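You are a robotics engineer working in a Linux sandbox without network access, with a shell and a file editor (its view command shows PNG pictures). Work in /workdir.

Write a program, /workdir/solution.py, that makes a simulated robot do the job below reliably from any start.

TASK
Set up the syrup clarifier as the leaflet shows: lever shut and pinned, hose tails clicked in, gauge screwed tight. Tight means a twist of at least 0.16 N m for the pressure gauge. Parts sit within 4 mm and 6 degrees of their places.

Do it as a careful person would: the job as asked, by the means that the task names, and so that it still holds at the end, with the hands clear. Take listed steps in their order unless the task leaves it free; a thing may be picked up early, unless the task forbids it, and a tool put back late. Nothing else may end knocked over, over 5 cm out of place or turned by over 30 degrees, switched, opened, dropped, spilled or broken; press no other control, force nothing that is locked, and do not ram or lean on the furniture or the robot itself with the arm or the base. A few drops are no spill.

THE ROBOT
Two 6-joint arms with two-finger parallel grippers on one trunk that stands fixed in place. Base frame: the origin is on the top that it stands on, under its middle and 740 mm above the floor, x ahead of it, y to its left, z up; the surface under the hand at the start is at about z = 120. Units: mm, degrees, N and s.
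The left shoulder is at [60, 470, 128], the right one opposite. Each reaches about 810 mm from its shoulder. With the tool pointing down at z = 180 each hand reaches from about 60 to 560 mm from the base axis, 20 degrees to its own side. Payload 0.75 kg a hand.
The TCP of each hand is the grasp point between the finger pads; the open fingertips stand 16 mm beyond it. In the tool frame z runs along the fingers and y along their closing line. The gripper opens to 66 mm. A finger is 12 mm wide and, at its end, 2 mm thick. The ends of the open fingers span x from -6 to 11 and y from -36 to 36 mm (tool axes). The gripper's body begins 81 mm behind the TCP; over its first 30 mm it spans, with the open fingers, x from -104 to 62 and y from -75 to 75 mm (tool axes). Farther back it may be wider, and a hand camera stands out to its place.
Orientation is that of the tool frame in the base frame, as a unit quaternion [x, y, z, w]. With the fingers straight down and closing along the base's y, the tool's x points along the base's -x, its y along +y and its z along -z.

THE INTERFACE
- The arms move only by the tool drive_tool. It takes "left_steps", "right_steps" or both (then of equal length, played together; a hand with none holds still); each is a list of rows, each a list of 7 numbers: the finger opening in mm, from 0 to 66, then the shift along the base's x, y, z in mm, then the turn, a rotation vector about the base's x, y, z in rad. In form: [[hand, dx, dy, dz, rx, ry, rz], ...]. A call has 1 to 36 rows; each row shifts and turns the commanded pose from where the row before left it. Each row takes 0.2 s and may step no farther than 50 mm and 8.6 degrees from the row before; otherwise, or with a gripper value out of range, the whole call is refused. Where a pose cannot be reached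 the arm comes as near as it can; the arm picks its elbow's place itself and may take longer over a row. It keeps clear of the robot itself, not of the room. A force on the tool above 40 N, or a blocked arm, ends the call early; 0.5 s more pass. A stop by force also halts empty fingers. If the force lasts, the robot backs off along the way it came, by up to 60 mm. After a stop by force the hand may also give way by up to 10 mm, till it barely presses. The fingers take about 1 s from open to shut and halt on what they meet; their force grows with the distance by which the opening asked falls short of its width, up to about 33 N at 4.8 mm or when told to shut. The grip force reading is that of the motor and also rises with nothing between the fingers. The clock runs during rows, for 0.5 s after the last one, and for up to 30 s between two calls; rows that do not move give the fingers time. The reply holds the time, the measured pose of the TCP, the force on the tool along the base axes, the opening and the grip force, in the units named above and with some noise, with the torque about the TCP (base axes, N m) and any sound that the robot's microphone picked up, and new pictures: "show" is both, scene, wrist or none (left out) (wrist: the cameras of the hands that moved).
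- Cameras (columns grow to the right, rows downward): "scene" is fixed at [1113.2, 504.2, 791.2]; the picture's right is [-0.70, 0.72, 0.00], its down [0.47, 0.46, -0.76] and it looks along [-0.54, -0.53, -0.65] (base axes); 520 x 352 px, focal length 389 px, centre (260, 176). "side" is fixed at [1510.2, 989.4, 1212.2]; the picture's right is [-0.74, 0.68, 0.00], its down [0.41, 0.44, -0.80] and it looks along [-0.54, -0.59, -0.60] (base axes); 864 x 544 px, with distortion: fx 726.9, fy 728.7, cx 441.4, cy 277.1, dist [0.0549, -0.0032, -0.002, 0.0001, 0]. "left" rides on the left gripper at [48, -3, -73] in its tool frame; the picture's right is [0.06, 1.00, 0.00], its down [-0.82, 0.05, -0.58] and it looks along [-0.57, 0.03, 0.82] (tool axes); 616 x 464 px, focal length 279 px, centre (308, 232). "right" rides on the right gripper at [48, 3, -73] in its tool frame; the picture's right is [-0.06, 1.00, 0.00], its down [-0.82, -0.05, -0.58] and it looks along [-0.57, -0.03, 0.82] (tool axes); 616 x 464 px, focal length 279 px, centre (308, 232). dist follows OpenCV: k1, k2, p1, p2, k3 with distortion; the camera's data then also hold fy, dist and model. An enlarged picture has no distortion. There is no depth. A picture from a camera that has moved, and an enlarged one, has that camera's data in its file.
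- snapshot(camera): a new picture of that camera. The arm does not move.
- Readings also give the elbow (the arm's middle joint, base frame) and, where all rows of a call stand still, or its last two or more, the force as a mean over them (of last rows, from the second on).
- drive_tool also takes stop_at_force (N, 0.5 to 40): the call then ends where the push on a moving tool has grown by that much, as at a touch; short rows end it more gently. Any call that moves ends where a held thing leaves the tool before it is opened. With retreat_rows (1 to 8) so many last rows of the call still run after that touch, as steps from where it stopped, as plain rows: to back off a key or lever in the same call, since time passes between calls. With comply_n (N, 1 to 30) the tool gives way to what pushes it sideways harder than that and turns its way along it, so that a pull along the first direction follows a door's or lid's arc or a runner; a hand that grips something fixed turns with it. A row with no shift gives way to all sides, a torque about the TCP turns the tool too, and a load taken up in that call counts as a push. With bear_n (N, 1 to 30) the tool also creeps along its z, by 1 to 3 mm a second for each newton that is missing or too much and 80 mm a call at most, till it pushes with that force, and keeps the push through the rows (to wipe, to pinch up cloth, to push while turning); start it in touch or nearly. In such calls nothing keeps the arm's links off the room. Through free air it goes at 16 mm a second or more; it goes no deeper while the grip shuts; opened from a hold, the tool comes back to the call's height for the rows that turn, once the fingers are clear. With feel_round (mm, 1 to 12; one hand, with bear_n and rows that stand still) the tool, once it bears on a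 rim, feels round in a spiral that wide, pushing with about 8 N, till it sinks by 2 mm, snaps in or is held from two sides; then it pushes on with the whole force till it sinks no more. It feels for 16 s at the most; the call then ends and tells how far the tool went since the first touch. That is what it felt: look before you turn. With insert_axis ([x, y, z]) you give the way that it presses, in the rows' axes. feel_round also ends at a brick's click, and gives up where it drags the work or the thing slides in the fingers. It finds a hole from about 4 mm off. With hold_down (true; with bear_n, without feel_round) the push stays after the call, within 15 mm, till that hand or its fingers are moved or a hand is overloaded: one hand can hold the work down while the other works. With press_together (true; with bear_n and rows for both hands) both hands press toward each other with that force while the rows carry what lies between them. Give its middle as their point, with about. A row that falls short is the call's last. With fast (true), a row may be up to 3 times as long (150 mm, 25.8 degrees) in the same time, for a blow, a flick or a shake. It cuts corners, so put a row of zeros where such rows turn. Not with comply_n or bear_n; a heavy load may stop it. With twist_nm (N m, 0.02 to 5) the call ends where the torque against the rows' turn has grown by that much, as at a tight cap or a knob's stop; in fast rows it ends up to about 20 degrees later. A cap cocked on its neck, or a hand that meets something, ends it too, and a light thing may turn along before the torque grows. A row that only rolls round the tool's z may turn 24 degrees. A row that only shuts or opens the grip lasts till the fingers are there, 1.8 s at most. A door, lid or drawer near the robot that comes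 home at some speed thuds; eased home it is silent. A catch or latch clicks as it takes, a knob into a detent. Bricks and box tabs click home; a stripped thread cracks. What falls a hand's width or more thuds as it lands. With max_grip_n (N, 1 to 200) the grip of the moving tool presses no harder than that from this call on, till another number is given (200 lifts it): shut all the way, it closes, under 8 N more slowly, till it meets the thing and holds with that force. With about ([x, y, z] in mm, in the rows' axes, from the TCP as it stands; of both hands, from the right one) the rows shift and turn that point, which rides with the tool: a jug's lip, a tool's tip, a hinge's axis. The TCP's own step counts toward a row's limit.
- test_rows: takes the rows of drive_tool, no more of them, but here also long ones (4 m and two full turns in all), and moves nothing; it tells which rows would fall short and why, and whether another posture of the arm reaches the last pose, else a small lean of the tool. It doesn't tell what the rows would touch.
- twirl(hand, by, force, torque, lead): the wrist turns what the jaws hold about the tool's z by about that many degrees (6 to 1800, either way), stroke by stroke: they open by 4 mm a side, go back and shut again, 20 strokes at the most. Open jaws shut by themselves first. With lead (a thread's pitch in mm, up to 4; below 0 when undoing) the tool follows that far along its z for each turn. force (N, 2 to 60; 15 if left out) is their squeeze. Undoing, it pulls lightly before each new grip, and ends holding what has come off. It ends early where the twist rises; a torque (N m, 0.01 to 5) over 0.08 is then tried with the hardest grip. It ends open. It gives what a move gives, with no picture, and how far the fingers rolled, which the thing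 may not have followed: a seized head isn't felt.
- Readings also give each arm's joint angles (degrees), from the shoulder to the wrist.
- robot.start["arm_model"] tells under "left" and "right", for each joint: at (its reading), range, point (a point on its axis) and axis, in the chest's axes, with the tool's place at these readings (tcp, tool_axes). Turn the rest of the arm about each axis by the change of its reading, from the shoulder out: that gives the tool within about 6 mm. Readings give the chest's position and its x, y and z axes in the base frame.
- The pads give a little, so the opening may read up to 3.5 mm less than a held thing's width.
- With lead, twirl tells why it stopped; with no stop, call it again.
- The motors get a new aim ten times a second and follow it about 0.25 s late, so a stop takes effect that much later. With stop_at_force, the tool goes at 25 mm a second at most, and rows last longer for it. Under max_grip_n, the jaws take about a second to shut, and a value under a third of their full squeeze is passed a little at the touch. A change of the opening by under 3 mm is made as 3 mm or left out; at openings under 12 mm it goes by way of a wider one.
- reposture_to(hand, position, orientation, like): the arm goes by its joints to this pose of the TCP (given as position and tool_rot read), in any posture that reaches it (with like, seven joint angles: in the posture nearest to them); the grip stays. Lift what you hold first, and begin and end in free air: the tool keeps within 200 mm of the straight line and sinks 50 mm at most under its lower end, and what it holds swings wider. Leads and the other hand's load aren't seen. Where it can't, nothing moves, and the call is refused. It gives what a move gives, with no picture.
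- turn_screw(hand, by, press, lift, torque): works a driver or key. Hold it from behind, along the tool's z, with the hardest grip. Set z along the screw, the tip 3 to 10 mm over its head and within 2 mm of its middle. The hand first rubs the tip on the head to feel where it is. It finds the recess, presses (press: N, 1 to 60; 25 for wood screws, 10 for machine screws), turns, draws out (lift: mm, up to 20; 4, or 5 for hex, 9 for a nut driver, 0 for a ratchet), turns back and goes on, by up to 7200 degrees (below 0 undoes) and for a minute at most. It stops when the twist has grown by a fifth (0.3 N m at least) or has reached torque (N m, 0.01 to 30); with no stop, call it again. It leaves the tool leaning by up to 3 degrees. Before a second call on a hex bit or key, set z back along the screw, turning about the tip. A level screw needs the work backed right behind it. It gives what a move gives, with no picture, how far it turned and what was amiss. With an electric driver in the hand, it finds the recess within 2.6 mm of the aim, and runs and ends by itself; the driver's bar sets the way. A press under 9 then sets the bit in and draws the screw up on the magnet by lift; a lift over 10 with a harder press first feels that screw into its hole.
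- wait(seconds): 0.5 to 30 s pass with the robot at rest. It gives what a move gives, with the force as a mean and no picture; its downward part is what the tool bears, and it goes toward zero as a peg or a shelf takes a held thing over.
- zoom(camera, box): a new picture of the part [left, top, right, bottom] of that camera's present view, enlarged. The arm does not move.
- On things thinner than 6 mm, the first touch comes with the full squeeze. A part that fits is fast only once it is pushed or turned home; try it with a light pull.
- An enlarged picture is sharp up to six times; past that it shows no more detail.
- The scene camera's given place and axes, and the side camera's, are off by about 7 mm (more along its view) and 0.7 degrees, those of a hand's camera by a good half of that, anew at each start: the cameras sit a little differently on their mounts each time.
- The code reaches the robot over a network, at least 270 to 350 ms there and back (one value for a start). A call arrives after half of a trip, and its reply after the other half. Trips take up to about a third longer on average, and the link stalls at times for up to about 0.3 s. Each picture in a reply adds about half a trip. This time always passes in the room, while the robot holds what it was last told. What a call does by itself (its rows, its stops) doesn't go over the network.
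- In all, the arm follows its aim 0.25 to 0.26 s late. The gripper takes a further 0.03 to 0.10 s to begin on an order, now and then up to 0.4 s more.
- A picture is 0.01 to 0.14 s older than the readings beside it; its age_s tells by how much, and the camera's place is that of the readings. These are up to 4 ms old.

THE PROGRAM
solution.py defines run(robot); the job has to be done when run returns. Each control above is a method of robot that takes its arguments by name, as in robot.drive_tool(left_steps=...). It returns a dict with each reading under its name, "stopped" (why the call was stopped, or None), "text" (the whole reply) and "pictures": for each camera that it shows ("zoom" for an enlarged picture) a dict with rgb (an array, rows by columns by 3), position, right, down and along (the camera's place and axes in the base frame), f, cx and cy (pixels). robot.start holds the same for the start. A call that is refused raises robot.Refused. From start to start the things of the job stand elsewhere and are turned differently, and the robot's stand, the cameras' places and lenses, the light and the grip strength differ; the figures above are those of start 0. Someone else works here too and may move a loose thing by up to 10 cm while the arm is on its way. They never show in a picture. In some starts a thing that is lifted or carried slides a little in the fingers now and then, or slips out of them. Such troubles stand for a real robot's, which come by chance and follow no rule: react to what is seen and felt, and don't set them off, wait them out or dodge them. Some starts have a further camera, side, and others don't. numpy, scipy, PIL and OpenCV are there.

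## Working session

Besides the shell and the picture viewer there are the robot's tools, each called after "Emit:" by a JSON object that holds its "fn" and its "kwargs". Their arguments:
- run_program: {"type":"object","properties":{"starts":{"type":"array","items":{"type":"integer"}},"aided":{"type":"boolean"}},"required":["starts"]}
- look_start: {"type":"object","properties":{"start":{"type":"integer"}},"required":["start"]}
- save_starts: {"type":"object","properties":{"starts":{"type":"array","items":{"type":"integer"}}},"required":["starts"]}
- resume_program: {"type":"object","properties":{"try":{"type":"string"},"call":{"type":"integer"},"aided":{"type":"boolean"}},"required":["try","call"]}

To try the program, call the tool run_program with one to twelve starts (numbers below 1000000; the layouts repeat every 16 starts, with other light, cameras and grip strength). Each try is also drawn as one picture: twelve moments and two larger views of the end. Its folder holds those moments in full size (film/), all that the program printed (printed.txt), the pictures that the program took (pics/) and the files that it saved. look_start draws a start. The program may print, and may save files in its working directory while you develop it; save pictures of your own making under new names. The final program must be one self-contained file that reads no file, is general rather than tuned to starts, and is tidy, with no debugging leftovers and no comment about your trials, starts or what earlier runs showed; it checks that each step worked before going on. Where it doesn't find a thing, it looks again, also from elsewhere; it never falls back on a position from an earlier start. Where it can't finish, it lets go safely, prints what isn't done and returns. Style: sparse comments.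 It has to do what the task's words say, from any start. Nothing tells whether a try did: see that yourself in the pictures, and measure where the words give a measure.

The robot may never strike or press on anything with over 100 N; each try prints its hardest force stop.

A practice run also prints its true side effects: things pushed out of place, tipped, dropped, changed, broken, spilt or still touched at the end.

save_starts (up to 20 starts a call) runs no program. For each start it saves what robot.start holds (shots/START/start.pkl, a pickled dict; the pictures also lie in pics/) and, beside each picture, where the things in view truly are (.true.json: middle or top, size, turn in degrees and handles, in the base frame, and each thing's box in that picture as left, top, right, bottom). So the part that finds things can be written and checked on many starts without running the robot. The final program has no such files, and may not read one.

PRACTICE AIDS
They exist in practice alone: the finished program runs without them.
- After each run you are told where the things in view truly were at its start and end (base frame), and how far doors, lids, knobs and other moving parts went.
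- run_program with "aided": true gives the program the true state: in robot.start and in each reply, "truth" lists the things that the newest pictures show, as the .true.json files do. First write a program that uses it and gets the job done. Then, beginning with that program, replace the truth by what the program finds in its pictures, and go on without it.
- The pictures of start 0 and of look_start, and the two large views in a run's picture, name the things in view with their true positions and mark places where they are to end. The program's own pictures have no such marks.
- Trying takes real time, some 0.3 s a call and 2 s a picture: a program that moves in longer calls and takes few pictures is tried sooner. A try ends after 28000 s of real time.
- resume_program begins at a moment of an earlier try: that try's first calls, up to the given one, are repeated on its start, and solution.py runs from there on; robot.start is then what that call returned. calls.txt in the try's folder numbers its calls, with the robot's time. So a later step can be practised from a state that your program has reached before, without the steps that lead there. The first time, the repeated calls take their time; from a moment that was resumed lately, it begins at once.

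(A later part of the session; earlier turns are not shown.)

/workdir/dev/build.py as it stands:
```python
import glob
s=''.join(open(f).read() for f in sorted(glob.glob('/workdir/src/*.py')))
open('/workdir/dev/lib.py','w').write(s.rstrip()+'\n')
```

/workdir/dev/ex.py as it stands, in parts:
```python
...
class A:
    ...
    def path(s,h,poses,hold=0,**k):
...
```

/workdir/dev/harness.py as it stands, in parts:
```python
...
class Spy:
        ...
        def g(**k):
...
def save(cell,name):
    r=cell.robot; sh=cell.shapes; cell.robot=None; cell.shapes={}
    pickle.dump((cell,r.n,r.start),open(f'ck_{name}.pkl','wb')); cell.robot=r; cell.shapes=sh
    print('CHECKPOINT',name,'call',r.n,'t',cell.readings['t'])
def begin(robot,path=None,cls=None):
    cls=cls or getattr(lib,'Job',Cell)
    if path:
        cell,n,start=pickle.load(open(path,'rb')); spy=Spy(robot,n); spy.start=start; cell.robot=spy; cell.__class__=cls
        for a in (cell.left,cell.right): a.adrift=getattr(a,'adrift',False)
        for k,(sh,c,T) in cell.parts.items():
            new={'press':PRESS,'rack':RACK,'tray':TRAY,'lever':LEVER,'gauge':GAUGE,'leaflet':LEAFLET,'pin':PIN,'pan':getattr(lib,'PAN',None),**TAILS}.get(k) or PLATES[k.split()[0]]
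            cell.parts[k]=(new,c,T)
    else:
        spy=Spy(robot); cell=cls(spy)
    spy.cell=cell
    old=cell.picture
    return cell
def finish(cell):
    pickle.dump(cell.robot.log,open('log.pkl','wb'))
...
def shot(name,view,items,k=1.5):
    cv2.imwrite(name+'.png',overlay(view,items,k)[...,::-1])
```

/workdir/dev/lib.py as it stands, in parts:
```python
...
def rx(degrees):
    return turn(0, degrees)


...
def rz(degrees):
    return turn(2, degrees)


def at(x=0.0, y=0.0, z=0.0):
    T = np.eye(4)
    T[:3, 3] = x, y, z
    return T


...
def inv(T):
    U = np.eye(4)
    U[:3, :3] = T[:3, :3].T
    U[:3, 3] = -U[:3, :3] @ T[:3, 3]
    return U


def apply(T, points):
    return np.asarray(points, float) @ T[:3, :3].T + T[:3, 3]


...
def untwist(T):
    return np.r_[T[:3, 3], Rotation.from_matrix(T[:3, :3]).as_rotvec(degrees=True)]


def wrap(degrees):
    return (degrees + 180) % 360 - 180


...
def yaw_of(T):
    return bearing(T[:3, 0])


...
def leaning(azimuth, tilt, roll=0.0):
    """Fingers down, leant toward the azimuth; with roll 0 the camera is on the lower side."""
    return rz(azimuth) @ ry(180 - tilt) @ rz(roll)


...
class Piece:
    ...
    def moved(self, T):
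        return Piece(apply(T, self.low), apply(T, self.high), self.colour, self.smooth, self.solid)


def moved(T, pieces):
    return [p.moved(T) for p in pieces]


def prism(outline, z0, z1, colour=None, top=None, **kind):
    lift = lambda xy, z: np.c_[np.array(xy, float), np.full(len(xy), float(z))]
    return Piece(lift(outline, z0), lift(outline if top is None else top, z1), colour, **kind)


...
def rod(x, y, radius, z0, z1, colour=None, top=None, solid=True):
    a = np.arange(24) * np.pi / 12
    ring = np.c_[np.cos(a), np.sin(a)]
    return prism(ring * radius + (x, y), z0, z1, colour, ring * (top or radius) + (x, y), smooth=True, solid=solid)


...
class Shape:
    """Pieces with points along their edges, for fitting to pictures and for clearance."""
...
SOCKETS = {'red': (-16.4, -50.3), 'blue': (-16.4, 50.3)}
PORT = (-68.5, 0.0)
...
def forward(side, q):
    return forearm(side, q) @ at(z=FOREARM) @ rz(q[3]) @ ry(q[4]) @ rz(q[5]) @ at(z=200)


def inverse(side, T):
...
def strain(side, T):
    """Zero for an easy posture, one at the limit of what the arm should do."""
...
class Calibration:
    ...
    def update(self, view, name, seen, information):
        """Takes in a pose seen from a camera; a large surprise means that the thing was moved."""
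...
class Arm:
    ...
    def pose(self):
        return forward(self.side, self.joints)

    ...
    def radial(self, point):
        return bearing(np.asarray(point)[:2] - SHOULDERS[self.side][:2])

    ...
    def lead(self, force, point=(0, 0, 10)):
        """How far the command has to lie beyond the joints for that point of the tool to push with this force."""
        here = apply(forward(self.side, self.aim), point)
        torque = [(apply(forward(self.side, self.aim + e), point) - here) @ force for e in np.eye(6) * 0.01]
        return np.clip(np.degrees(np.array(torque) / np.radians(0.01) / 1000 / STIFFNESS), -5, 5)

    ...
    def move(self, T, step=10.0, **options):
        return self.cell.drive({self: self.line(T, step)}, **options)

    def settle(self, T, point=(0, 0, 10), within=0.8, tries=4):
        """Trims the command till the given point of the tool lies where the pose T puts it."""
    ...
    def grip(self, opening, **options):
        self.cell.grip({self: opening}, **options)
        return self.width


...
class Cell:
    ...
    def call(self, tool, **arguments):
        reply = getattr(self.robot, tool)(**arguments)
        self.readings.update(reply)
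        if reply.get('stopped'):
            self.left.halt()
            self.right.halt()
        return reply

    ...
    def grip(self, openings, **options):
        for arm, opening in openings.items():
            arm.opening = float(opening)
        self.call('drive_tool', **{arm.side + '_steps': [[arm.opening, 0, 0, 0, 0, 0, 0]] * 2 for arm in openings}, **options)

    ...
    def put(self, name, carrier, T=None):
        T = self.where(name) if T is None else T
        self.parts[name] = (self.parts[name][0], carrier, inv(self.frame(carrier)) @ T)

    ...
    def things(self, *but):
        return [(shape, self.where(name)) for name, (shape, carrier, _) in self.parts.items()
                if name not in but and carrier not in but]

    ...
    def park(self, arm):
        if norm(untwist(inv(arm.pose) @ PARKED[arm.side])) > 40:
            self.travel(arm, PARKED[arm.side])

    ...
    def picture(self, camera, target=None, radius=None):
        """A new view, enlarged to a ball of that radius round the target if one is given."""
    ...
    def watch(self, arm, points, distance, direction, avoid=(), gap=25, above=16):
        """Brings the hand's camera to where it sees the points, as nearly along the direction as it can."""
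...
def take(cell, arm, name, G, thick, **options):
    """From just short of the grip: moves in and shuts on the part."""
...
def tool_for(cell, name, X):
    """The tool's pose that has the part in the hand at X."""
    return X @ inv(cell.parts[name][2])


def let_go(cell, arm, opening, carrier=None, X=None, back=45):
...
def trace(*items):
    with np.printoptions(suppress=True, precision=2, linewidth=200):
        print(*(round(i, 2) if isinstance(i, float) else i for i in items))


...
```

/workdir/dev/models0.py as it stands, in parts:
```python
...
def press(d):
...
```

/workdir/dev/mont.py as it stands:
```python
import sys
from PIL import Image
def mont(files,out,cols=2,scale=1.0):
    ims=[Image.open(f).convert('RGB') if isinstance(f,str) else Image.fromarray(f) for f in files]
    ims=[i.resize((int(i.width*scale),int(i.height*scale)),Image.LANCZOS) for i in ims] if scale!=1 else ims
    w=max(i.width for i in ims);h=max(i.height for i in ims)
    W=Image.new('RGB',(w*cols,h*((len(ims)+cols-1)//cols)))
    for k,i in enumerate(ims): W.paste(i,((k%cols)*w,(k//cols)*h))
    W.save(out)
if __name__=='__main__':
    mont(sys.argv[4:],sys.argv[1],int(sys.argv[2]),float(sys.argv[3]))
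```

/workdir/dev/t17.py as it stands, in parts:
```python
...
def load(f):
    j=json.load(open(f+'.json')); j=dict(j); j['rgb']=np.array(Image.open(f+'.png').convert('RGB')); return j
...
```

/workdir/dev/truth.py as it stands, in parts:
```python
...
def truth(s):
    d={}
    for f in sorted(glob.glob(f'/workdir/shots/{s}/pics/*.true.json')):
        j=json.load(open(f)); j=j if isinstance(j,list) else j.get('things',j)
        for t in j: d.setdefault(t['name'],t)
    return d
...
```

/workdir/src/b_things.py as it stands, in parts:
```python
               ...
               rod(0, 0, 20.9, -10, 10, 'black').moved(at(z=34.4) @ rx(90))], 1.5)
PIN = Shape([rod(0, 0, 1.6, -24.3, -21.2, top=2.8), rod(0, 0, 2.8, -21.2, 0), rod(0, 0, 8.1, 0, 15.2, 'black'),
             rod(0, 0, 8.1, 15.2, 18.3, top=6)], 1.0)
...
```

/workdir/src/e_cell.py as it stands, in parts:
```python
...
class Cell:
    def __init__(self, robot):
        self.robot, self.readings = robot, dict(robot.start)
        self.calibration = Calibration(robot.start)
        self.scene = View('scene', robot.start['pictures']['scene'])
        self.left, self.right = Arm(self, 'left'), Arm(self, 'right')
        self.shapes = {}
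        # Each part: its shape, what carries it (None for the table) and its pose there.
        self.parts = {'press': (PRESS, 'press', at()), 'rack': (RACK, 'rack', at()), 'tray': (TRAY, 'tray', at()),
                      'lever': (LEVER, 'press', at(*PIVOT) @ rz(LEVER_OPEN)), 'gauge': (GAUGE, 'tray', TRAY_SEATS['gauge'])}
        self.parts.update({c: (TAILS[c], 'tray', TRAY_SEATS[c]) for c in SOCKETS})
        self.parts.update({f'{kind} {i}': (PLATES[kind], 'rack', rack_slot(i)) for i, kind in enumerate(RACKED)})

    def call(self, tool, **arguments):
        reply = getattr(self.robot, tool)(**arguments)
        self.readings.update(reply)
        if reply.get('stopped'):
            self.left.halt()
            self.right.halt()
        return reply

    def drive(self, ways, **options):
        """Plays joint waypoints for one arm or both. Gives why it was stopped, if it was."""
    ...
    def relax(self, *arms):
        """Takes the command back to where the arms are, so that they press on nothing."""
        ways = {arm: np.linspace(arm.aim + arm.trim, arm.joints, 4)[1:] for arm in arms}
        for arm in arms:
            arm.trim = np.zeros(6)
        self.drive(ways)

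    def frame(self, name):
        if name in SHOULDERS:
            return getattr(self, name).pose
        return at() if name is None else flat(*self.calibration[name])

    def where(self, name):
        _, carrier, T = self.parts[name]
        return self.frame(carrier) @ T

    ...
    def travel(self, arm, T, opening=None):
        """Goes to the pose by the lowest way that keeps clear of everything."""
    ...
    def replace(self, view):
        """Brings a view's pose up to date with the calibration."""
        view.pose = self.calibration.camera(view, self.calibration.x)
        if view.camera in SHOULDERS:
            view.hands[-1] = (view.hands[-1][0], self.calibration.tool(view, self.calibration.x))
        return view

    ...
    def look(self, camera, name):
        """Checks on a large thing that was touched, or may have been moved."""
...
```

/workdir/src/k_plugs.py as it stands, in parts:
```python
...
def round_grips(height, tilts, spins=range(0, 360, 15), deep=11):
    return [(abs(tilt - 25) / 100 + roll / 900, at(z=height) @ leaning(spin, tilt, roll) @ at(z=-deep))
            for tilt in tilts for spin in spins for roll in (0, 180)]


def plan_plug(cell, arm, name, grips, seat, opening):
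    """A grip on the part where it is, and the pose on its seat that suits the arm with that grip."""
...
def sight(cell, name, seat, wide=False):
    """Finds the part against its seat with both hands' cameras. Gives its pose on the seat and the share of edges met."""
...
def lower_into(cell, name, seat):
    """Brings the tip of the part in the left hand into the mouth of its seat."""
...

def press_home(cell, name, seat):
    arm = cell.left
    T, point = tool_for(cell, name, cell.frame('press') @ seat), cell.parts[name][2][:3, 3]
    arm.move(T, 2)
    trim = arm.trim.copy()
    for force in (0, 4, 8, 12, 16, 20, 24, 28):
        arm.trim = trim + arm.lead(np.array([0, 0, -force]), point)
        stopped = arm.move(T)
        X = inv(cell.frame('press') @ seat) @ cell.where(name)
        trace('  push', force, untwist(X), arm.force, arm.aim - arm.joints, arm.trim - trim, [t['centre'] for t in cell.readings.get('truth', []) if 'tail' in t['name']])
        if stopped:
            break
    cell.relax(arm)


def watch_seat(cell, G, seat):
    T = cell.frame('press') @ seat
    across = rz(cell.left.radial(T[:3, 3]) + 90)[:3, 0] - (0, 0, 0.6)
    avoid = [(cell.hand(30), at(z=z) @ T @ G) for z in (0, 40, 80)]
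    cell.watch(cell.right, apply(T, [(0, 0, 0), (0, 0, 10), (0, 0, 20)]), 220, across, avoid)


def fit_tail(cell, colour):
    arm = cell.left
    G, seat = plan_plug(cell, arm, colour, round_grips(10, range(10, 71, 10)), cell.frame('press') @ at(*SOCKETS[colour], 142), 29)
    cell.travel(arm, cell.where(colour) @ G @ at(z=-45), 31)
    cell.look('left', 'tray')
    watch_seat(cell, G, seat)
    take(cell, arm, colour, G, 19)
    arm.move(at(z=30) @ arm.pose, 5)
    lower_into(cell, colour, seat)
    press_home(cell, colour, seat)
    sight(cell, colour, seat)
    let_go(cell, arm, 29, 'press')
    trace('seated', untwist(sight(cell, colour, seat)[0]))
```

View /workdir/start0/pics/000_side.png

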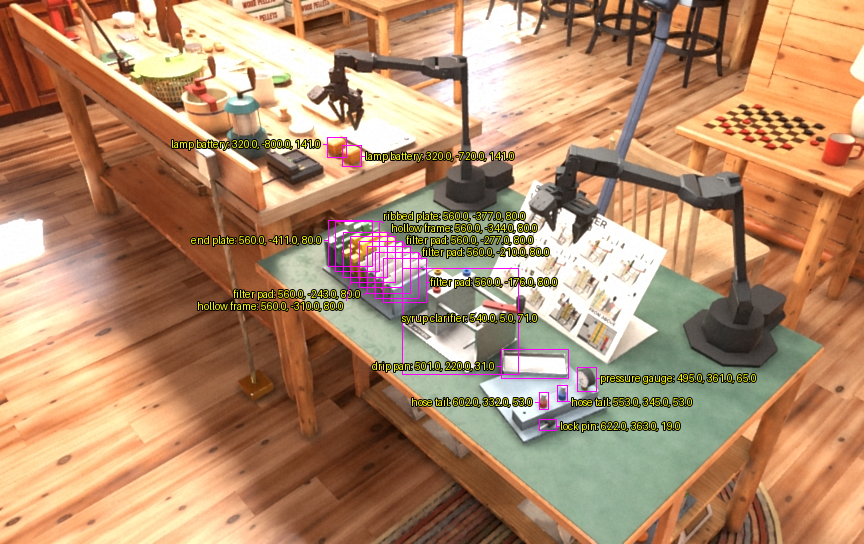

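```bash
cd /workdir; cat > dev/t23.py <<'E'
from truth import *
L=pickle.load(open('/workdir/dev/layouts.pkl','rb'))
for s in range(16):
    d=truth(s); g=d['pressure gauge']; T=L[s]['tray']
    print(s,apply(inv(T),g['centre']),{k:v for k,v in g.items() if k not in('name','centre','box')},round(yaw_of(T),1))
print(truth(0).keys())
for k in ('drip pan','lock pin','hose tail','pressure gauge','cam lever'): print(truth(0).get(k))
E
cd dev; python3 t23.py; tail -30 ../runs/023_start9/printed.txt; ls ../runs/023_start9
```

```text
0 [ 3.5 78.8 65. ] {'size': [42.0, 20.0, 63.0], 'yaw': 75.0, 'tilt': 0, 'foot_top_z': [33.0, 96.0]} 74.2
1 [ 1.13 71.81 65.  ] {'size': [42.0, 20.0, 63.0], 'yaw': 92.0, 'tilt': 0, 'foot_top_z': [33.0, 96.0]} 91.9
2 [ 0.33 72.2  65.  ] {'size': [42.0, 20.0, 63.0], 'yaw': 86.0, 'tilt': 0, 'foot_top_z': [33.0, 96.0]} 85.9
3 [ 0.29 72.63 65.  ] {'size': [42.0, 20.0, 63.0], 'yaw': 85.0, 'tilt': 0, 'foot_top_z': [33.0, 96.0]} 84.9
4 [-7.91 79.38 65.  ] {'size': [42.0, 20.0, 63.0], 'yaw': 90.0, 'tilt': 0, 'foot_top_z': [33.0, 96.0]} 90.0
5 [-3.36 76.68 65.  ] {'size': [42.0, 20.0, 63.0], 'yaw': 87.0, 'tilt': 0, 'foot_top_z': [33.0, 96.0]} 87.3
6 [-1.41 72.47 65.  ] {'size': [42.0, 20.0, 63.0], 'yaw': 90.0, 'tilt': 0, 'foot_top_z': [33.0, 96.0]} 90.5
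7 [-1.94 74.53 65.  ] {'size': [42.0, 20.0, 63.0], 'yaw': 92.0, 'tilt': 0, 'foot_top_z': [33.0, 96.0]} 92.1
8 [-4.22 69.76 65.  ] {'size': [42.0, 20.0, 63.0], 'yaw': 90.0, 'tilt': 0, 'foot_top_z': [33.0, 96.0]} 91.1
9 [ 5.02 78.14 65.  ] {'size': [42.0, 20.0, 63.0], 'yaw': 90.0, 'tilt': 0, 'foot_top_z': [33.0, 96.0]} 88.9
10 [ 0.05 70.35 65.  ] {'size': [42.0, 20.0, 63.0], 'yaw': 79.0, 'tilt': 0, 'foot_top_z': [33.0, 96.0]} 79.5
11 [-0.72 70.5  65.  ] {'size': [42.0, 20.0, 63.0], 'yaw': 86.0, 'tilt': 0, 'foot_top_z': [33.0, 96.0]} 86.5
12 [ 0.44 79.17 65.  ] {'size': [42.0, 20.0, 63.0], 'yaw': 87.0, 'tilt': 0, 'foot_top_z': [33.0, 96.0]} 86.1
13 [-0.2  78.31 65.  ] {'size': [42.0, 20.0, 63.0], 'yaw': 94.0, 'tilt': 0, 'foot_top_z': [33.0, 96.0]} 93.6
14 [-8.6  76.35 65.  ] {'size': [42.0, 20.0, 63.0], 'yaw': 86.0, 'tilt': 0, 'foot_top_z': [33.0, 96.0]} 86.2
15 [ 2.22 75.11 65.  ] {'size': [42.0, 20.0, 63.0], 'yaw': 95.0, 'tilt': 0, 'foot_top_z': [33.0, 96.0]} 93.9
dict_keys(['syrup clarifier', 'filter pad', 'hollow frame', 'ribbed plate', 'end plate', 'drip pan', 'lock pin', 'hose tail', 'pressure gauge', 'lamp battery'])
{'name': 'drip pan', 'centre': [501.0, 220.0, 31.0], 'size': [67.0, 153.0, 40.0], 'yaw': 44.0, 'tilt': 0, 'foot_top_z': [11.0, 51.0], 'box': [322, 179, 423, 280]}
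{'name': 'lock pin', 'centre': [622.0, 363.0, 19.0], 'size': [16.0, 16.0, 42.0], 'yaw': -98.0, 'tilt': 90, 'foot_top_z': [10.0, 28.0]}
{'name': 'hose tail', 'centre': [602.0, 332.0, 53.0], 'size': [19.0, 19.0, 46.0], 'yaw': 75.0, 'tilt': 0, 'foot_top_z': [30.0, 76.0], 'box': [437, 292, 456, 317]}
{'name': 'pressure gauge', 'centre': [495.0, 361.0, 65.0], 'size': [42.0, 20.0, 63.0], 'yaw': 75.0, 'tilt': 0, 'foot_top_z': [33.0, 96.0], 'box': [485, 237, 528, 275]}
None
refit red 0.73 [-0.62 -0.01 -0.21 -0.08 -0.47 -0.07]
  tip [-1.25  0.37  1.95] 0.36 0.73
   seat left 0.63 [ 0.14  1.36 -0.21 -0.02 -0.07 -0.02]
   seat right 0.66 [ 0.01  0.02 -0.38 -0.03 -0.12 -0.07]
refit red 0.76 [ 0.24 -0.01 -0.08  0.02  0.4  -0.  ]
  tip [ 0.84 -1.76  2.91] 0.38 0.76
   seat left 0.56 [ 0.01  1.37  0.13 -0.03 -0.09 -0.01]
   seat right 0.65 [-0.16  0.09 -0.27 -0.05 -0.08 -0.07]
refit red 0.73 [ 0.07  0.09 -0.21  0.07 -0.15  0.  ]
  tip [-0.58 -0.03  1.4 ] 0.2 0.73
  in 2 [-0.59  0.33  0.18] [ 0.7 -1.1  1.6]
  in 5 [-0.59  0.31 -1.9 ] [ 0.7 -1.1  1.3]
  in 8 [-0.27  0.87 -5.2 ] [ 1.  -1.1  1.8]
  push 0 [0.41 0.83 2.19 0.29 0.01 0.14] [-0.1 -0.5  1.8] [ 0.09  0.1   0.25  0.34 -0.22 -0.09] [0. 0. 0. 0. 0. 0.] [[568.0, 343.0, 53.0], [518.0, 343.0, 53.0]]
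  push 4 [-0.06  0.5   1.55 -0.1   0.37 -0.18] [-0.9  1.9  7.7] [ 0.06  0.12 -0.14 -0.58  0.16  0.31] [ 0.    0.6   0.44 -0.42  0.18 -0.01] [[568.0, 343.0, 53.0], [518.0, 343.0, 53.0]]
  push 8 [ 0.04  0.31  1.43 -0.18  0.26 -0.14] [-0.9  1.4 13.7] [ 0.06  0.1  -0.05 -0.36  0.03  0.06] [ 0.    1.19  0.88 -0.84  0.37 -0.02] [[568.0, 343.0, 53.0], [518.0, 343.0, 53.0]]
  push 12 [0.16 0.12 1.52 0.07 0.39 0.11] [ 2.1  0.  15.3] [ 0.1   0.12 -0.17 -0.72 -0.02  0.74] [ 0.    1.79  1.31 -1.26  0.55 -0.02] [[568.0, 343.0, 53.0], [518.0, 343.0, 53.0]]
  push 16 [ 0.74  0.21  0.9  -0.1   0.11 -0.04] [ 3.  -0.1 17.6] [ 0.09  0.15 -0.17 -0.22 -0.06  0.12] [ 0.    2.38  1.75 -1.68  0.73 -0.03] [[568.0, 343.0, 53.0], [518.0, 343.0, 53.0]]
   call 208 SAYS heard: snap
  push 20 [ 0.18  0.28 -0.08  0.21  0.16  0.06] [ 7.6 -7.9 22. ] [ 0.04  0.04 -0.19 -0.41  0.14  0.62] [ 0.    2.98  2.19 -2.1   0.92 -0.04] [[568.0, 343.0, 53.0], [518.0, 343.0, 53.0]]
  push 24 [ 0.45  0.23 -1.22  0.13 -0.01  0.12] [ 5.5 -5.8 24.3] [ 0.06 -0.04 -0.16 -0.23  0.02  0.49] [ 0.    3.58  2.63 -2.51  1.1  -0.05] [[568.0, 343.0, 53.0], [518.0, 343.0, 53.0]]
  push 28 [ 0.67  0.18 -1.72  0.13 -0.02  0.12] [ 7.3 -9.5 33.8] [ 0.07 -0.03 -0.28 -0.36  0.06  0.65] [ 0.    4.17  3.06 -2.93  1.28 -0.06] [[568.0, 343.0, 53.0], [518.0, 343.0, 53.0]]
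   seat left 0.69 [-0.02  1.12  0.29 -0.02 -0.07 -0.03]
   seat right 0.62 [ 0.45 -0.13 -0.47 -0.03 -0.13 -0.1 ]
refit red 0.59 [-0.76  0.03  1.8  -0.02  0.48 -0.04]
   seat left 0.56 [-0.17  0.95  0.08 -0.   -0.06  0.04]
   seat right 0.58 [ 0.05  0.13 -0.31 -0.01 -0.11 -0.08]
refit red 0.55 [ 0.74 -0.1   0.82 -0.3  -0.02  0.09]
seated [ 0.84  0.81  0.61 -0.16  0.52  0.01]
CHECKPOINT red call 217 t 521.6
calls.txt
ck_red.pkl
film
film.png
log.pkl
pics
printed.txt
red175left.png
red175right.png
red180left.png
red180right.png
red186left.png
red186right.png
red192left.png
red192right.png
red198left.png
red198right.png
red213left.png
red213right.png
red217left.png
red217right.png
solution.py
```

```bash
cd /workdir; python3 - <<'E'
import re
p='src/k_plugs.py'; s=open(p).read()
a=s.index('def press_home'); b=s.index('def watch_seat')
s=s[:a]+'''def press_home(cell, name, seat, forces):
    """Pushes the part down its seat, ever harder. Gives whether it clicked."""
    arm = cell.left
    T, point = tool_for(cell, name, cell.frame('press') @ seat), cell.parts[name][2][:3, 3]
    arm.move(T, 2)
    trim, cell.sounds = arm.trim.copy(), []
    for force in forces:
        arm.trim = trim + arm.lead(np.array([0, 0, -force]), point)
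        stopped = cell.drive({arm: [arm.aim] * 2})
        X = inv(cell.frame('press') @ seat) @ cell.where(name)
        trace('  push', force, untwist(X), arm.force, cell.sounds)
        if stopped or cell.sounds:
            break
    return bool(cell.sounds)


'''+s[b:]
a=s.index('def fit_tail')
s=s[:a]+'''def plug(cell, name, grips, mouth, thick):
    """Takes a part from the tray and lowers it into its seat. Gives the seat's pose on the press."""
    arm = cell.left
    G, seat = plan_plug(cell, arm, name, grips, cell.frame('press') @ mouth, thick + 10)
    cell.travel(arm, cell.where(name) @ G @ at(z=-45), thick + 12)
    cell.look('left', 'tray')
    watch_seat(cell, G, seat)
    take(cell, arm, name, G, thick)
    arm.move(at(z=30) @ arm.pose, 5)
    lower_into(cell, name, seat)
    return seat


def fit_tail(cell, colour):
    arm = cell.left
    seat = plug(cell, colour, round_grips(10, range(10, 71, 10)), at(*SOCKETS[colour], 142), 19)
    clicked = press_home(cell, colour, seat, range(6, 37, 5))
    cell.relax(arm)
    let_go(cell, arm, 29, 'press')
    trace('seated', clicked, untwist(sight(cell, colour, seat)[0]))


DIAL = 34.4


def fit_gauge(cell):
    arm = cell.left
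    seat = plug(cell, 'gauge', round_grips(DIAL + 3, range(10, 71, 10), (0, 180), 6), at(*PORT, 139.7), 20)
    press_home(cell, 'gauge', seat, (3, 6))
    trace('seated', untwist(sight(cell, 'gauge', seat)[0]))
    return seat
'''
open(p,'w').write(s)
p='src/e_cell.py'; s=open(p).read()
s=s.replace("""        self.readings.update(reply)
""","""        self.readings.update(reply)
        if reply.get('heard'):
            self.sounds.append(reply['heard'])
""").replace("""        self.shapes = {}
        # Each""","""        self.shapes, self.sounds = {}, []
        # Each""")
open(p,'w').write(s)
p='dev/harness.py'; s=open(p).read()
s=s.replace("cell.__class__=cls\n","cell.__class__=cls; cell.sounds=[]\n")
open(p,'w').write(s)
E
python3 dev/build.py
cat > solution.py <<'E'
import sys; sys.path.insert(0,'/workdir/dev')
from harness import *
def run(robot):
    c=begin(robot,'/workdir/runs/023_start9/ck_red.pkl')
    try:
        fit_tail(c,'blue')
        save(c,'blue')
        c.seat=fit_gauge(c)
        save(c,'gauge_in')
    finally: finish(c)
E
```

```text
(no output)
```

Emit:
{"fn": "resume_program", "kwargs": {"try": "023_start9", "call": 217, "aided": true}}

```text
start 9: the program ran to its end; ended at 647 s after 80 calls; force stops 0; side effects: fp gauge is still touched; picture: runs/024_start9/film.png
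truly, at the start (base frame, mm): syrup clarifier middle [534.0, -22.0, 71.0], turned -3.0 degrees; filter pad middle [535.0, -172.0, 80.0], turned 90.0 degrees; hollow frame middle [536.0, -339.0, 80.0], turned 90.0 degrees; filter pad middle [535.0, -205.0, 80.0], turned 90.0 degrees; ribbed plate middle [536.0, -373.0, 80.0], turned 90.0 degrees; filter pad middle [535.0, -239.0, 80.0], turned 90.0 degrees; hollow frame middle [536.0, -306.0, 80.0], turned 90.0 degrees; filter pad middle [536.0, -272.0, 80.0], turned 90.0 degrees; end plate middle [537.0, -406.0, 80.0], turned 90.0 degrees; drip pan middle [500.0, 199.0, 31.0], turned -123.0 degrees; lock pin middle [646.0, 310.0, 21.0], turned -103.0 degrees; hose tail middle [568.0, 343.0, 53.0], turned 90.0 degrees; hose tail middle [518.0, 343.0, 53.0], turned 90.0 degrees; pressure gauge middle [458.0, 343.0, 65.0], turned 90.0 degrees; lamp battery middle [320.0, -720.0, 141.0], turned 94.0 degrees; lamp battery middle [320.0, -800.0, 141.0], turned 97.0 degrees
truly, at the end (base frame, mm): syrup clarifier middle [475.0, 16.0, 71.0], turned 105.0 degrees; filter pad middle [535.0, -172.0, 80.0], turned 90.0 degrees; hollow frame middle [536.0, -339.0, 80.0], turned 90.0 degrees; filter pad middle [535.0, -205.0, 80.0], turned 90.0 degrees; ribbed plate middle [536.0, -373.0, 80.0], turned 90.0 degrees; filter pad middle [535.0, -239.0, 80.0], turned 90.0 degrees; hollow frame middle [536.0, -306.0, 80.0], turned 90.0 degrees; filter pad middle [536.0, -272.0, 80.0], turned 90.0 degrees; end plate middle [537.0, -406.0, 80.0], turned 90.0 degrees; drip pan middle [452.0, 241.0, 31.0], turned -143.0 degrees; lock pin middle [646.0, 310.0, 21.0], turned -103.0 degrees; hose tail middle [523.0, -14.0, 155.0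], turned 163.0 degrees; hose tail middle [426.0, -40.0, 154.0], turned 122.0 degrees; pressure gauge middle [488.0, -77.0, 166.0], turned 114.0 degrees; cam lever middle [464.0, 91.0, 103.0], turned to 119.6 degrees (shut 0.0, open 120.0); clarifier leaflet middle [244.0, -69.0, 133.0], turned 87.0 degrees
truly, parts that move: cam lever turns from 0 (shut) to 120 (open) degrees: 119.6 at the start, 119.6 to 119.6 on the way, 119.6 at the end
01  0.03]
refit blue 0.47 [-0.19 -0.33  2.08 -0.37 -0.26  0.34]
  tip [ 0.78 -0.03  4.33] 0.68 0.47
   seat left 0.69 [ 0.12  0.17 -0.57 -0.08 -0.03 -0.04]
   seat right 0.5 [-0.58  0.21 -1.34 -0.01  0.12  0.07]
refit blue 0.49 [-0.14  0.28 -1.    0.17  1.24  0.04]
  tip [ 0.64  0.69 -0.55] 0.85 0.49
   seat left 0.6 [ 0.03  0.24 -0.79 -0.04 -0.02  0.01]
   seat right 0.5 [-0.72  0.42 -1.31 -0.03  0.07  0.09]
refit blue 0.52 [ 0.22  0.04 -1.32 -0.14 -0.54 -0.05]
  tip [-0.24 -0.26 -1.04] 0.44 0.52
  in 2 [-0.3  -0.36 -2.67] [ 1.8 -1.9  2.2]
  in 5 [-0.39 -0.08 -3.14] [-2.2  3.6  6.8]
  in 8 [-1.1  -0.02 -2.97] [-1.8  2.9  7.5]
  push 6 [-0.43 -0.07  0.65  0.16  0.32  0.06] [ 0.7 -1.9  7.6] []
   call 259 SAYS heard: snap
  push 11 [-0.14 -0.01 -0.37  0.21  0.18  0.09] [ 6.3 -7.3 13.9] ['snap']
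   seat left 0.59 [-0.43  0.14 -1.31 -0.04 -0.07  0.03]
   seat right 0.52 [-0.64  0.03 -1.33  0.11  0.18  0.03]
refit blue 0.55 [ 0.5  -0.33  0.6  -0.7  -1.22  0.6 ]
seated True [ 0.3  -0.12  0.09 -0.55 -1.17  0.7 ]
CHECKPOINT blue call 264 t 592.7
plan gauge 0.81 60.0 60.0 [ 0.5  -0.   -0.87]
   travel left False [0.41 0.25 0.92]
observe tray left True 0.77 [ 1.2   0.04  0.41  0.11 -0.16 -0.06]
   travel right False [-0.52 -2.34 -1.46]
take gauge 19.0 20 [ 0.1  -0.41  1.07  0.03 -0.04 -0.61]
   travel left False [0.57 0.31 1.05]
observe press right False 0.79 [ 0.78  0.54 -0.4  -0.06  0.08 -0.2 ]
   seat left 0.39 [-0.35 -0.11  0.38 -0.   -0.01  0.  ]
   seat right 0.67 [ 0.43 -0.31 -0.74 -0.03  0.03  0.03]
refit gauge 0.39 [ 0.66  0.2   0.04  2.02 -0.13  1.73]
   seat left 0.71 [ 0.51  0.19 -1.08 -0.01  0.01  0.  ]
   seat right 0.67 [ 0.26 -0.13 -0.35 -0.    0.01  0.01]
refit gauge 0.21 [ 0.1   0.11  0.95  0.66 -0.53  0.01]
  tip [ 0.07 -1.05  1.72] 0.15 0.21
   seat left 0.77 [ 0.43  0.28 -1.12 -0.01  0.01 -0.  ]
   seat right 0.69 [ 0.3  -0.09 -0.46 -0.01  0.02  0.02]
refit gauge 0.43 [ 0.39  0.49  2.15 -0.39 -0.5  -1.14]
  tip [-0.02  0.52  5.64] 0.33 0.43
  in 2 [-1.89 -0.98  4.88] [ 6.1 -6.  -1. ]
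  in 5 [-1.86 -0.62  3.02] [ 3.3 -3.2  0.8]
  in 8 [-1.95 -0.02  2.12] [ 0.1 -0.5  1.4]
  push 3 [-0.48  0.52  3.34 -0.06  0.36 -0.16] [0.5 2.3 2.8] []
  push 6 [-0.44  0.58  3.34 -0.01  0.28 -0.2 ] [ 0.3 -0.1  7.3] []
   seat left 0.55 [ 0.12 -0.22 -0.19 -0.01  0.   -0.01]
   seat right 0.69 [ 0.25 -0.19 -0.68  0.03  0.02 -0.  ]
refit gauge 0.45 [ 0.38 -0.77 -1.01 -0.81 -0.55  1.07]
seated [-0.07 -0.19  2.33 -0.81 -0.26  0.87]
CHECKPOINT gauge_in call 297 t 645.3
```

```bash
cd /workdir; cat runs/024_start9/printed.txt | cut -c1-200; ls runs/024_start9; python3 dev/mont.py pics/m.png 2 1 runs/024_start9/gauge2[89]*left.png runs/024_start9/gauge2[89]*right.png
```

```text
plan blue 0.71 50.0 50.0 [-0.62  0.17  0.77]
   travel left False [-0.01 -0.19 -0.26]
observe tray left True 0.73 [ 0.01 -0.17  1.35 -0.1  -0.24  0.12]
   travel right False [-0.26 -1.69  0.54]
take blue 17.5 19 [-1.82 -0.02  1.29 -0.03 -0.27  0.12]
   travel left False [ 0.23 -0.76  1.81]
observe press right False 0.74 [-0.54 -0.24 -2.04 -0.02  0.13  0.01]
   seat left 0.69 [ 0.02  0.38 -0.58 -0.02 -0.01  0.01]
   seat right 0.51 [-0.58  0.31 -1.36 -0.03  0.03  0.03]
refit blue 0.53 [ 0.22 -0.38  1.86  0.29 -0.47  1.33]
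   seat left 0.62 [-0.13  0.41 -0.74 -0.02 -0.02  0.01]
   seat right 0.52 [-0.81  0.79 -1.34 -0.02 -0.01  0.03]
refit blue 0.47 [ 0.55 -0.08 -0.07  0.16 -0.64  0.45]
  tip [ 1.56 -1.2   1.08] 1.0 0.47
   seat left 0.65 [-0.06  0.08 -1.06 -0.06 -0.03  0.  ]
   seat right 0.53 [-0.66  0.68 -1.43 -0.01 -0.01  0.03]
refit blue 0.47 [-0.19 -0.33  2.08 -0.37 -0.26  0.34]
  tip [ 0.78 -0.03  4.33] 0.68 0.47
   seat left 0.69 [ 0.12  0.17 -0.57 -0.08 -0.03 -0.04]
   seat right 0.5 [-0.58  0.21 -1.34 -0.01  0.12  0.07]
refit blue 0.49 [-0.14  0.28 -1.    0.17  1.24  0.04]
  tip [ 0.64  0.69 -0.55] 0.85 0.49
   seat left 0.6 [ 0.03  0.24 -0.79 -0.04 -0.02  0.01]
   seat right 0.5 [-0.72  0.42 -1.31 -0.03  0.07  0.09]
refit blue 0.52 [ 0.22  0.04 -1.32 -0.14 -0.54 -0.05]
  tip [-0.24 -0.26 -1.04] 0.44 0.52
  in 2 [-0.3  -0.36 -2.67] [ 1.8 -1.9  2.2]
  in 5 [-0.39 -0.08 -3.14] [-2.2  3.6  6.8]
  in 8 [-1.1  -0.02 -2.97] [-1.8  2.9  7.5]
  push 6 [-0.43 -0.07  0.65  0.16  0.32  0.06] [ 0.7 -1.9  7.6] []
   call 259 SAYS heard: snap
  push 11 [-0.14 -0.01 -0.37  0.21  0.18  0.09] [ 6.3 -7.3 13.9] ['snap']
   seat left 0.59 [-0.43  0.14 -1.31 -0.04 -0.07  0.03]
   seat right 0.52 [-0.64  0.03 -1.33  0.11  0.18  0.03]
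refit blue 0.55 [ 0.5  -0.33  0.6  -0.7  -1.22  0.6 ]
seated True [ 0.3  -0.12  0.09 -0.55 -1.17  0.7 ]
CHECKPOINT blue call 264 t 592.7
plan gauge 0.81 60.0 60.0 [ 0.5  -0.   -0.87]
   travel left False [0.41 0.25 0.92]
observe tray left True 0.77 [ 1.2   0.04  0.41  0.11 -0.16 -0.06]
   travel right False [-0.52 -2.34 -1.46]
take gauge 19.0 20 [ 0.1  -0.41  1.07  0.03 -0.04 -0.61]
   travel left False [0.57 0.31 1.05]
observe press right False 0.79 [ 0.78  0.54 -0.4  -0.06  0.08 -0.2 ]
   seat left 0.39 [-0.35 -0.11  0.38 -0.   -0.01  0.  ]
   seat right 0.67 [ 0.43 -0.31 -0.74 -0.03  0.03  0.03]
refit gauge 0.39 [ 0.66  0.2   0.04  2.02 -0.13  1.73]
   seat left 0.71 [ 0.51  0.19 -1.08 -0.01  0.01  0.  ]
   seat right 0.67 [ 0.26 -0.13 -0.35 -0.    0.01  0.01]
refit gauge 0.21 [ 0.1   0.11  0.95  0.66 -0.53  0.01]
  tip [ 0.07 -1.05  1.72] 0.15 0.21
   seat left 0.77 [ 0.43  0.28 -1.12 -0.01  0.01 -0.  ]
   seat right 0.69 [ 0.3  -0.09 -0.46 -0.01  0.02  0.02]
refit gauge 0.43 [ 0.39  0.49  2.15 -0.39 -0.5  -1.14]
  tip [-0.02  0.52  5.64] 0.33 0.43
  in 2 [-1.89 -0.98  4.88] [ 6.1 -6.  -1. ]
  in 5 [-1.86 -0.62  3.02] [ 3.3 -3.2  0.8]
  in 8 [-1.95 -0.02  2.12] [ 0.1 -0.5  1.4]
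  push 3 [-0.48  0.52  3.34 -0.06  0.36 -0.16] [0.5 2.3 2.8] []
  push 6 [-0.44  0.58  3.34 -0.01  0.28 -0.2 ] [ 0.3 -0.1  7.3] []
   seat left 0.55 [ 0.12 -0.22 -0.19 -0.01  0.   -0.01]
   seat right 0.69 [ 0.25 -0.19 -0.68  0.03  0.02 -0.  ]
refit gauge 0.45 [ 0.38 -0.77 -1.01 -0.81 -0.55  1.07]
seated [-0.07 -0.19  2.33 -0.81 -0.26  0.87]
CHECKPOINT gauge_in call 297 t 645.3
blue229left.png
blue229right.png
blue235left.png
blue235right.png
blue241left.png
blue241right.png
blue247left.png
blue247right.png
blue253left.png
blue253right.png
blue264left.png
blue264right.png
calls.txt
ck_blue.pkl
ck_gauge_in.pkl
film
film.png
gauge277left.png
gauge277right.png
gauge283left.png
gauge283right.png
gauge289left.png
gauge289right.png
gauge297left.png
gauge297right.png
log.pkl
pics
printed.txt
solution.py
```

```bash
cd /workdir; python3 dev/mont.py pics/m.png 3 1 runs/024_start9/gauge2{77,83,97}left.png runs/024_start9/gauge2{77,83,97}right.png
```

```text
(no output)
```

View /workdir/pics/m.png

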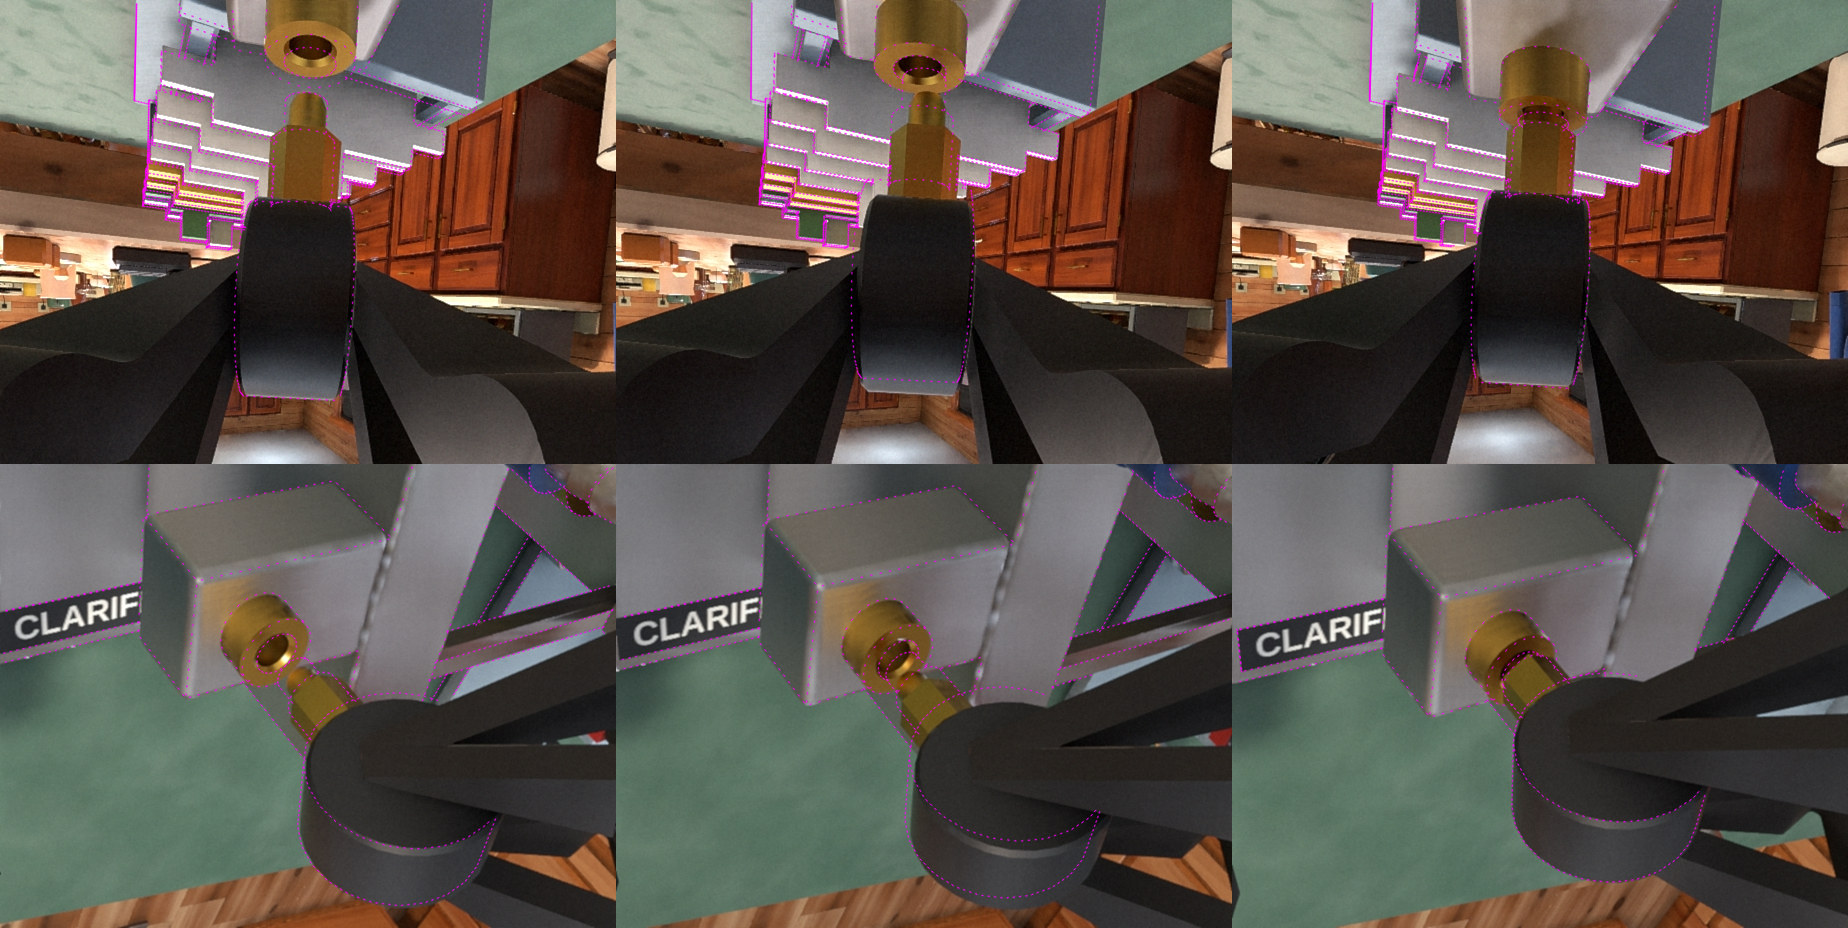

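```bash
cd /workdir; python3 dev/mont.py pics/m.png 3 1 runs/024_start9/blue2{29,47,64}left.png runs/024_start9/blue2{29,47,64}right.png
```

```text
(no output)
```

View /workdir/pics/m.png

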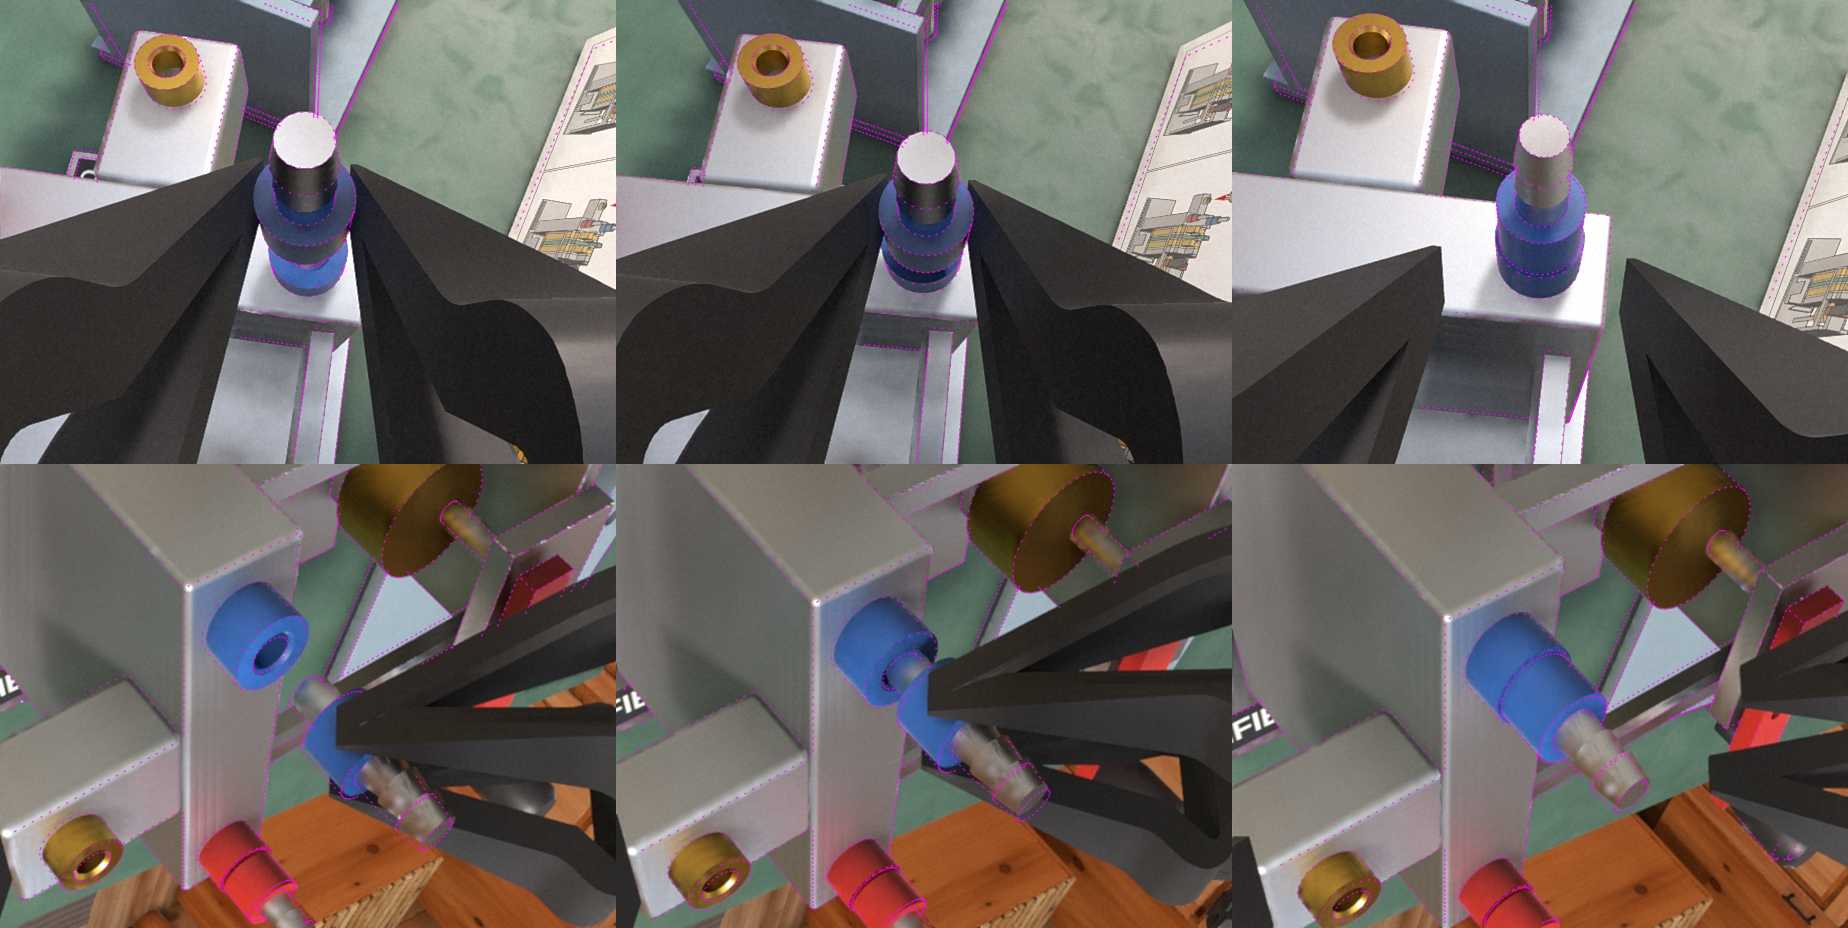

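```bash
cd /workdir; python3 - <<'E'
p='src/b_things.py'; s=open(p).read()
a=s.index('GAUGE = '); b=s.index('PIN = Shape')
s=s[:a]+'''DIAL = 34.4
GAUGE = Shape([rod(0, 0, 2.3, -8.3, -6.5, top=3.3), rod(0, 0, 3.3, -6.5, 0),
               prism([rz(a)[:2, 0] * 6.9 for a in range(30, 390, 60)], 0, 14.5, 'yellow'),
               rod(0, 0, 20.9, -10, 10, 'black').moved(at(z=DIAL) @ rx(90))], 1.5)
'''+s[b:]
open(p,'w').write(s)
p='src/k_plugs.py'; s=open(p).read()
s=s.replace("DIAL = 34.4\n\n\n","")
open(p,'w').write(s)
E
python3 dev/build.py
cat > solution.py <<'E'
import sys; sys.path.insert(0,'/workdir/dev')
from harness import *
def tr(c):
    c.call('zoom',camera='scene',box=[200,100,330,190])
    return [(t['centre'],t['yaw'],t['tilt']) for t in c.readings.get('truth', []) if 'gauge' in t['name']]
def run(robot):
    c=begin(robot,'/workdir/runs/024_start9/ck_gauge_in.pkl')
    try:
        L,R=c.left,c.right
        S=c.frame('press')@at(*PORT,139.7)
        about=lambda a,T: S@rz(a)@inv(S)@T
        T=forward('left',L.aim)
        n=len(list(itertools.takewhile(lambda a: strain('left',about(-a,T))<1.0,range(5,180,5))))
        trace('left can turn',5*n)
        for a in range(10,5*n+1,10):
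            c.drive({L:[inverse('left',about(-b,T)) for b in (a-5,a)]})
            trace('L',a,untwist(inv(S)@c.where('gauge')),L.force,np.array(c.readings['left_moment']),c.sounds)
        trace(tr(c))
        c.relax(L)
        let_go(c,L,36,'press')
        trace(tr(c))
        c.park(R)
        c.watch(L,apply(S,[(0,0,0),(0,0,40)]),330,rz(L.radial(S[:3,3]))[:3,0]-(0,0,0.5),[(Shape([rod(0,0,130,30,300)],15),S)])
        yaw=yaw_of(inv(S)@c.where('gauge'))
        for k in range(12):
            opts=[]
            for spin,tilt,roll in itertools.product((0,90,180,270),range(10,51,5),(0,180)):
                G=at(z=DIAL)@leaning(spin,tilt,roll)@at(z=-2)
                if strain('right',S@rz(yaw)@G@at(z=-40))>=1: continue
                n=len(list(itertools.takewhile(lambda a: strain('right',S@rz(yaw-a)@G)<0.9,range(0,95,5))))
                if n>2: opts.append((-n+tilt/30,spin,tilt,roll,5*(n-1),G))
            _,spin,tilt,roll,by,G=min(opts,key=lambda o:o[0])
            thick=42 if spin%180 else 20
            trace('stroke',k,spin,tilt,roll,by)
            c.travel(R,S@rz(yaw)@G@at(z=-45),60)
            if k==0: c.look('right','press'); S=c.frame('press')@at(*PORT,139.7)
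            R.move(S@rz(yaw)@G,7); R.settle(S@rz(yaw)@G,(0,0,0),within=1.0,tries=2)
            R.grip(0)
            trace(' width',R.width,np.array(c.readings['right_moment']))
            done=False
            for a in range(10,by+1,10):
                c.drive({R:[inverse('right',S@rz(yaw-b)@G) for b in (a-5,a)]})
                m=np.array(c.readings['right_moment'])
                trace('  R',a,untwist(inv(S@rz(yaw-a)@G)@R.pose),R.force,m,R.width,c.sounds)
                if abs(m[2])>0.9: done=True; break
            yaw=yaw_of(inv(S)@R.pose@inv(G))
            c.relax(R)
            R.grip(60); R.move(R.pose@at(z=-45),12)
            c.put('gauge','press',S@rz(yaw))
            trace('yaw',wrap(yaw+yaw_of(S)),tr(c))
            shot(f'g{k}',c.picture('left',apply(S,(0,0,20)),50),c.things(),1)
            if done: break
    finally: finish(c)
E
```

```text
(no output)
```

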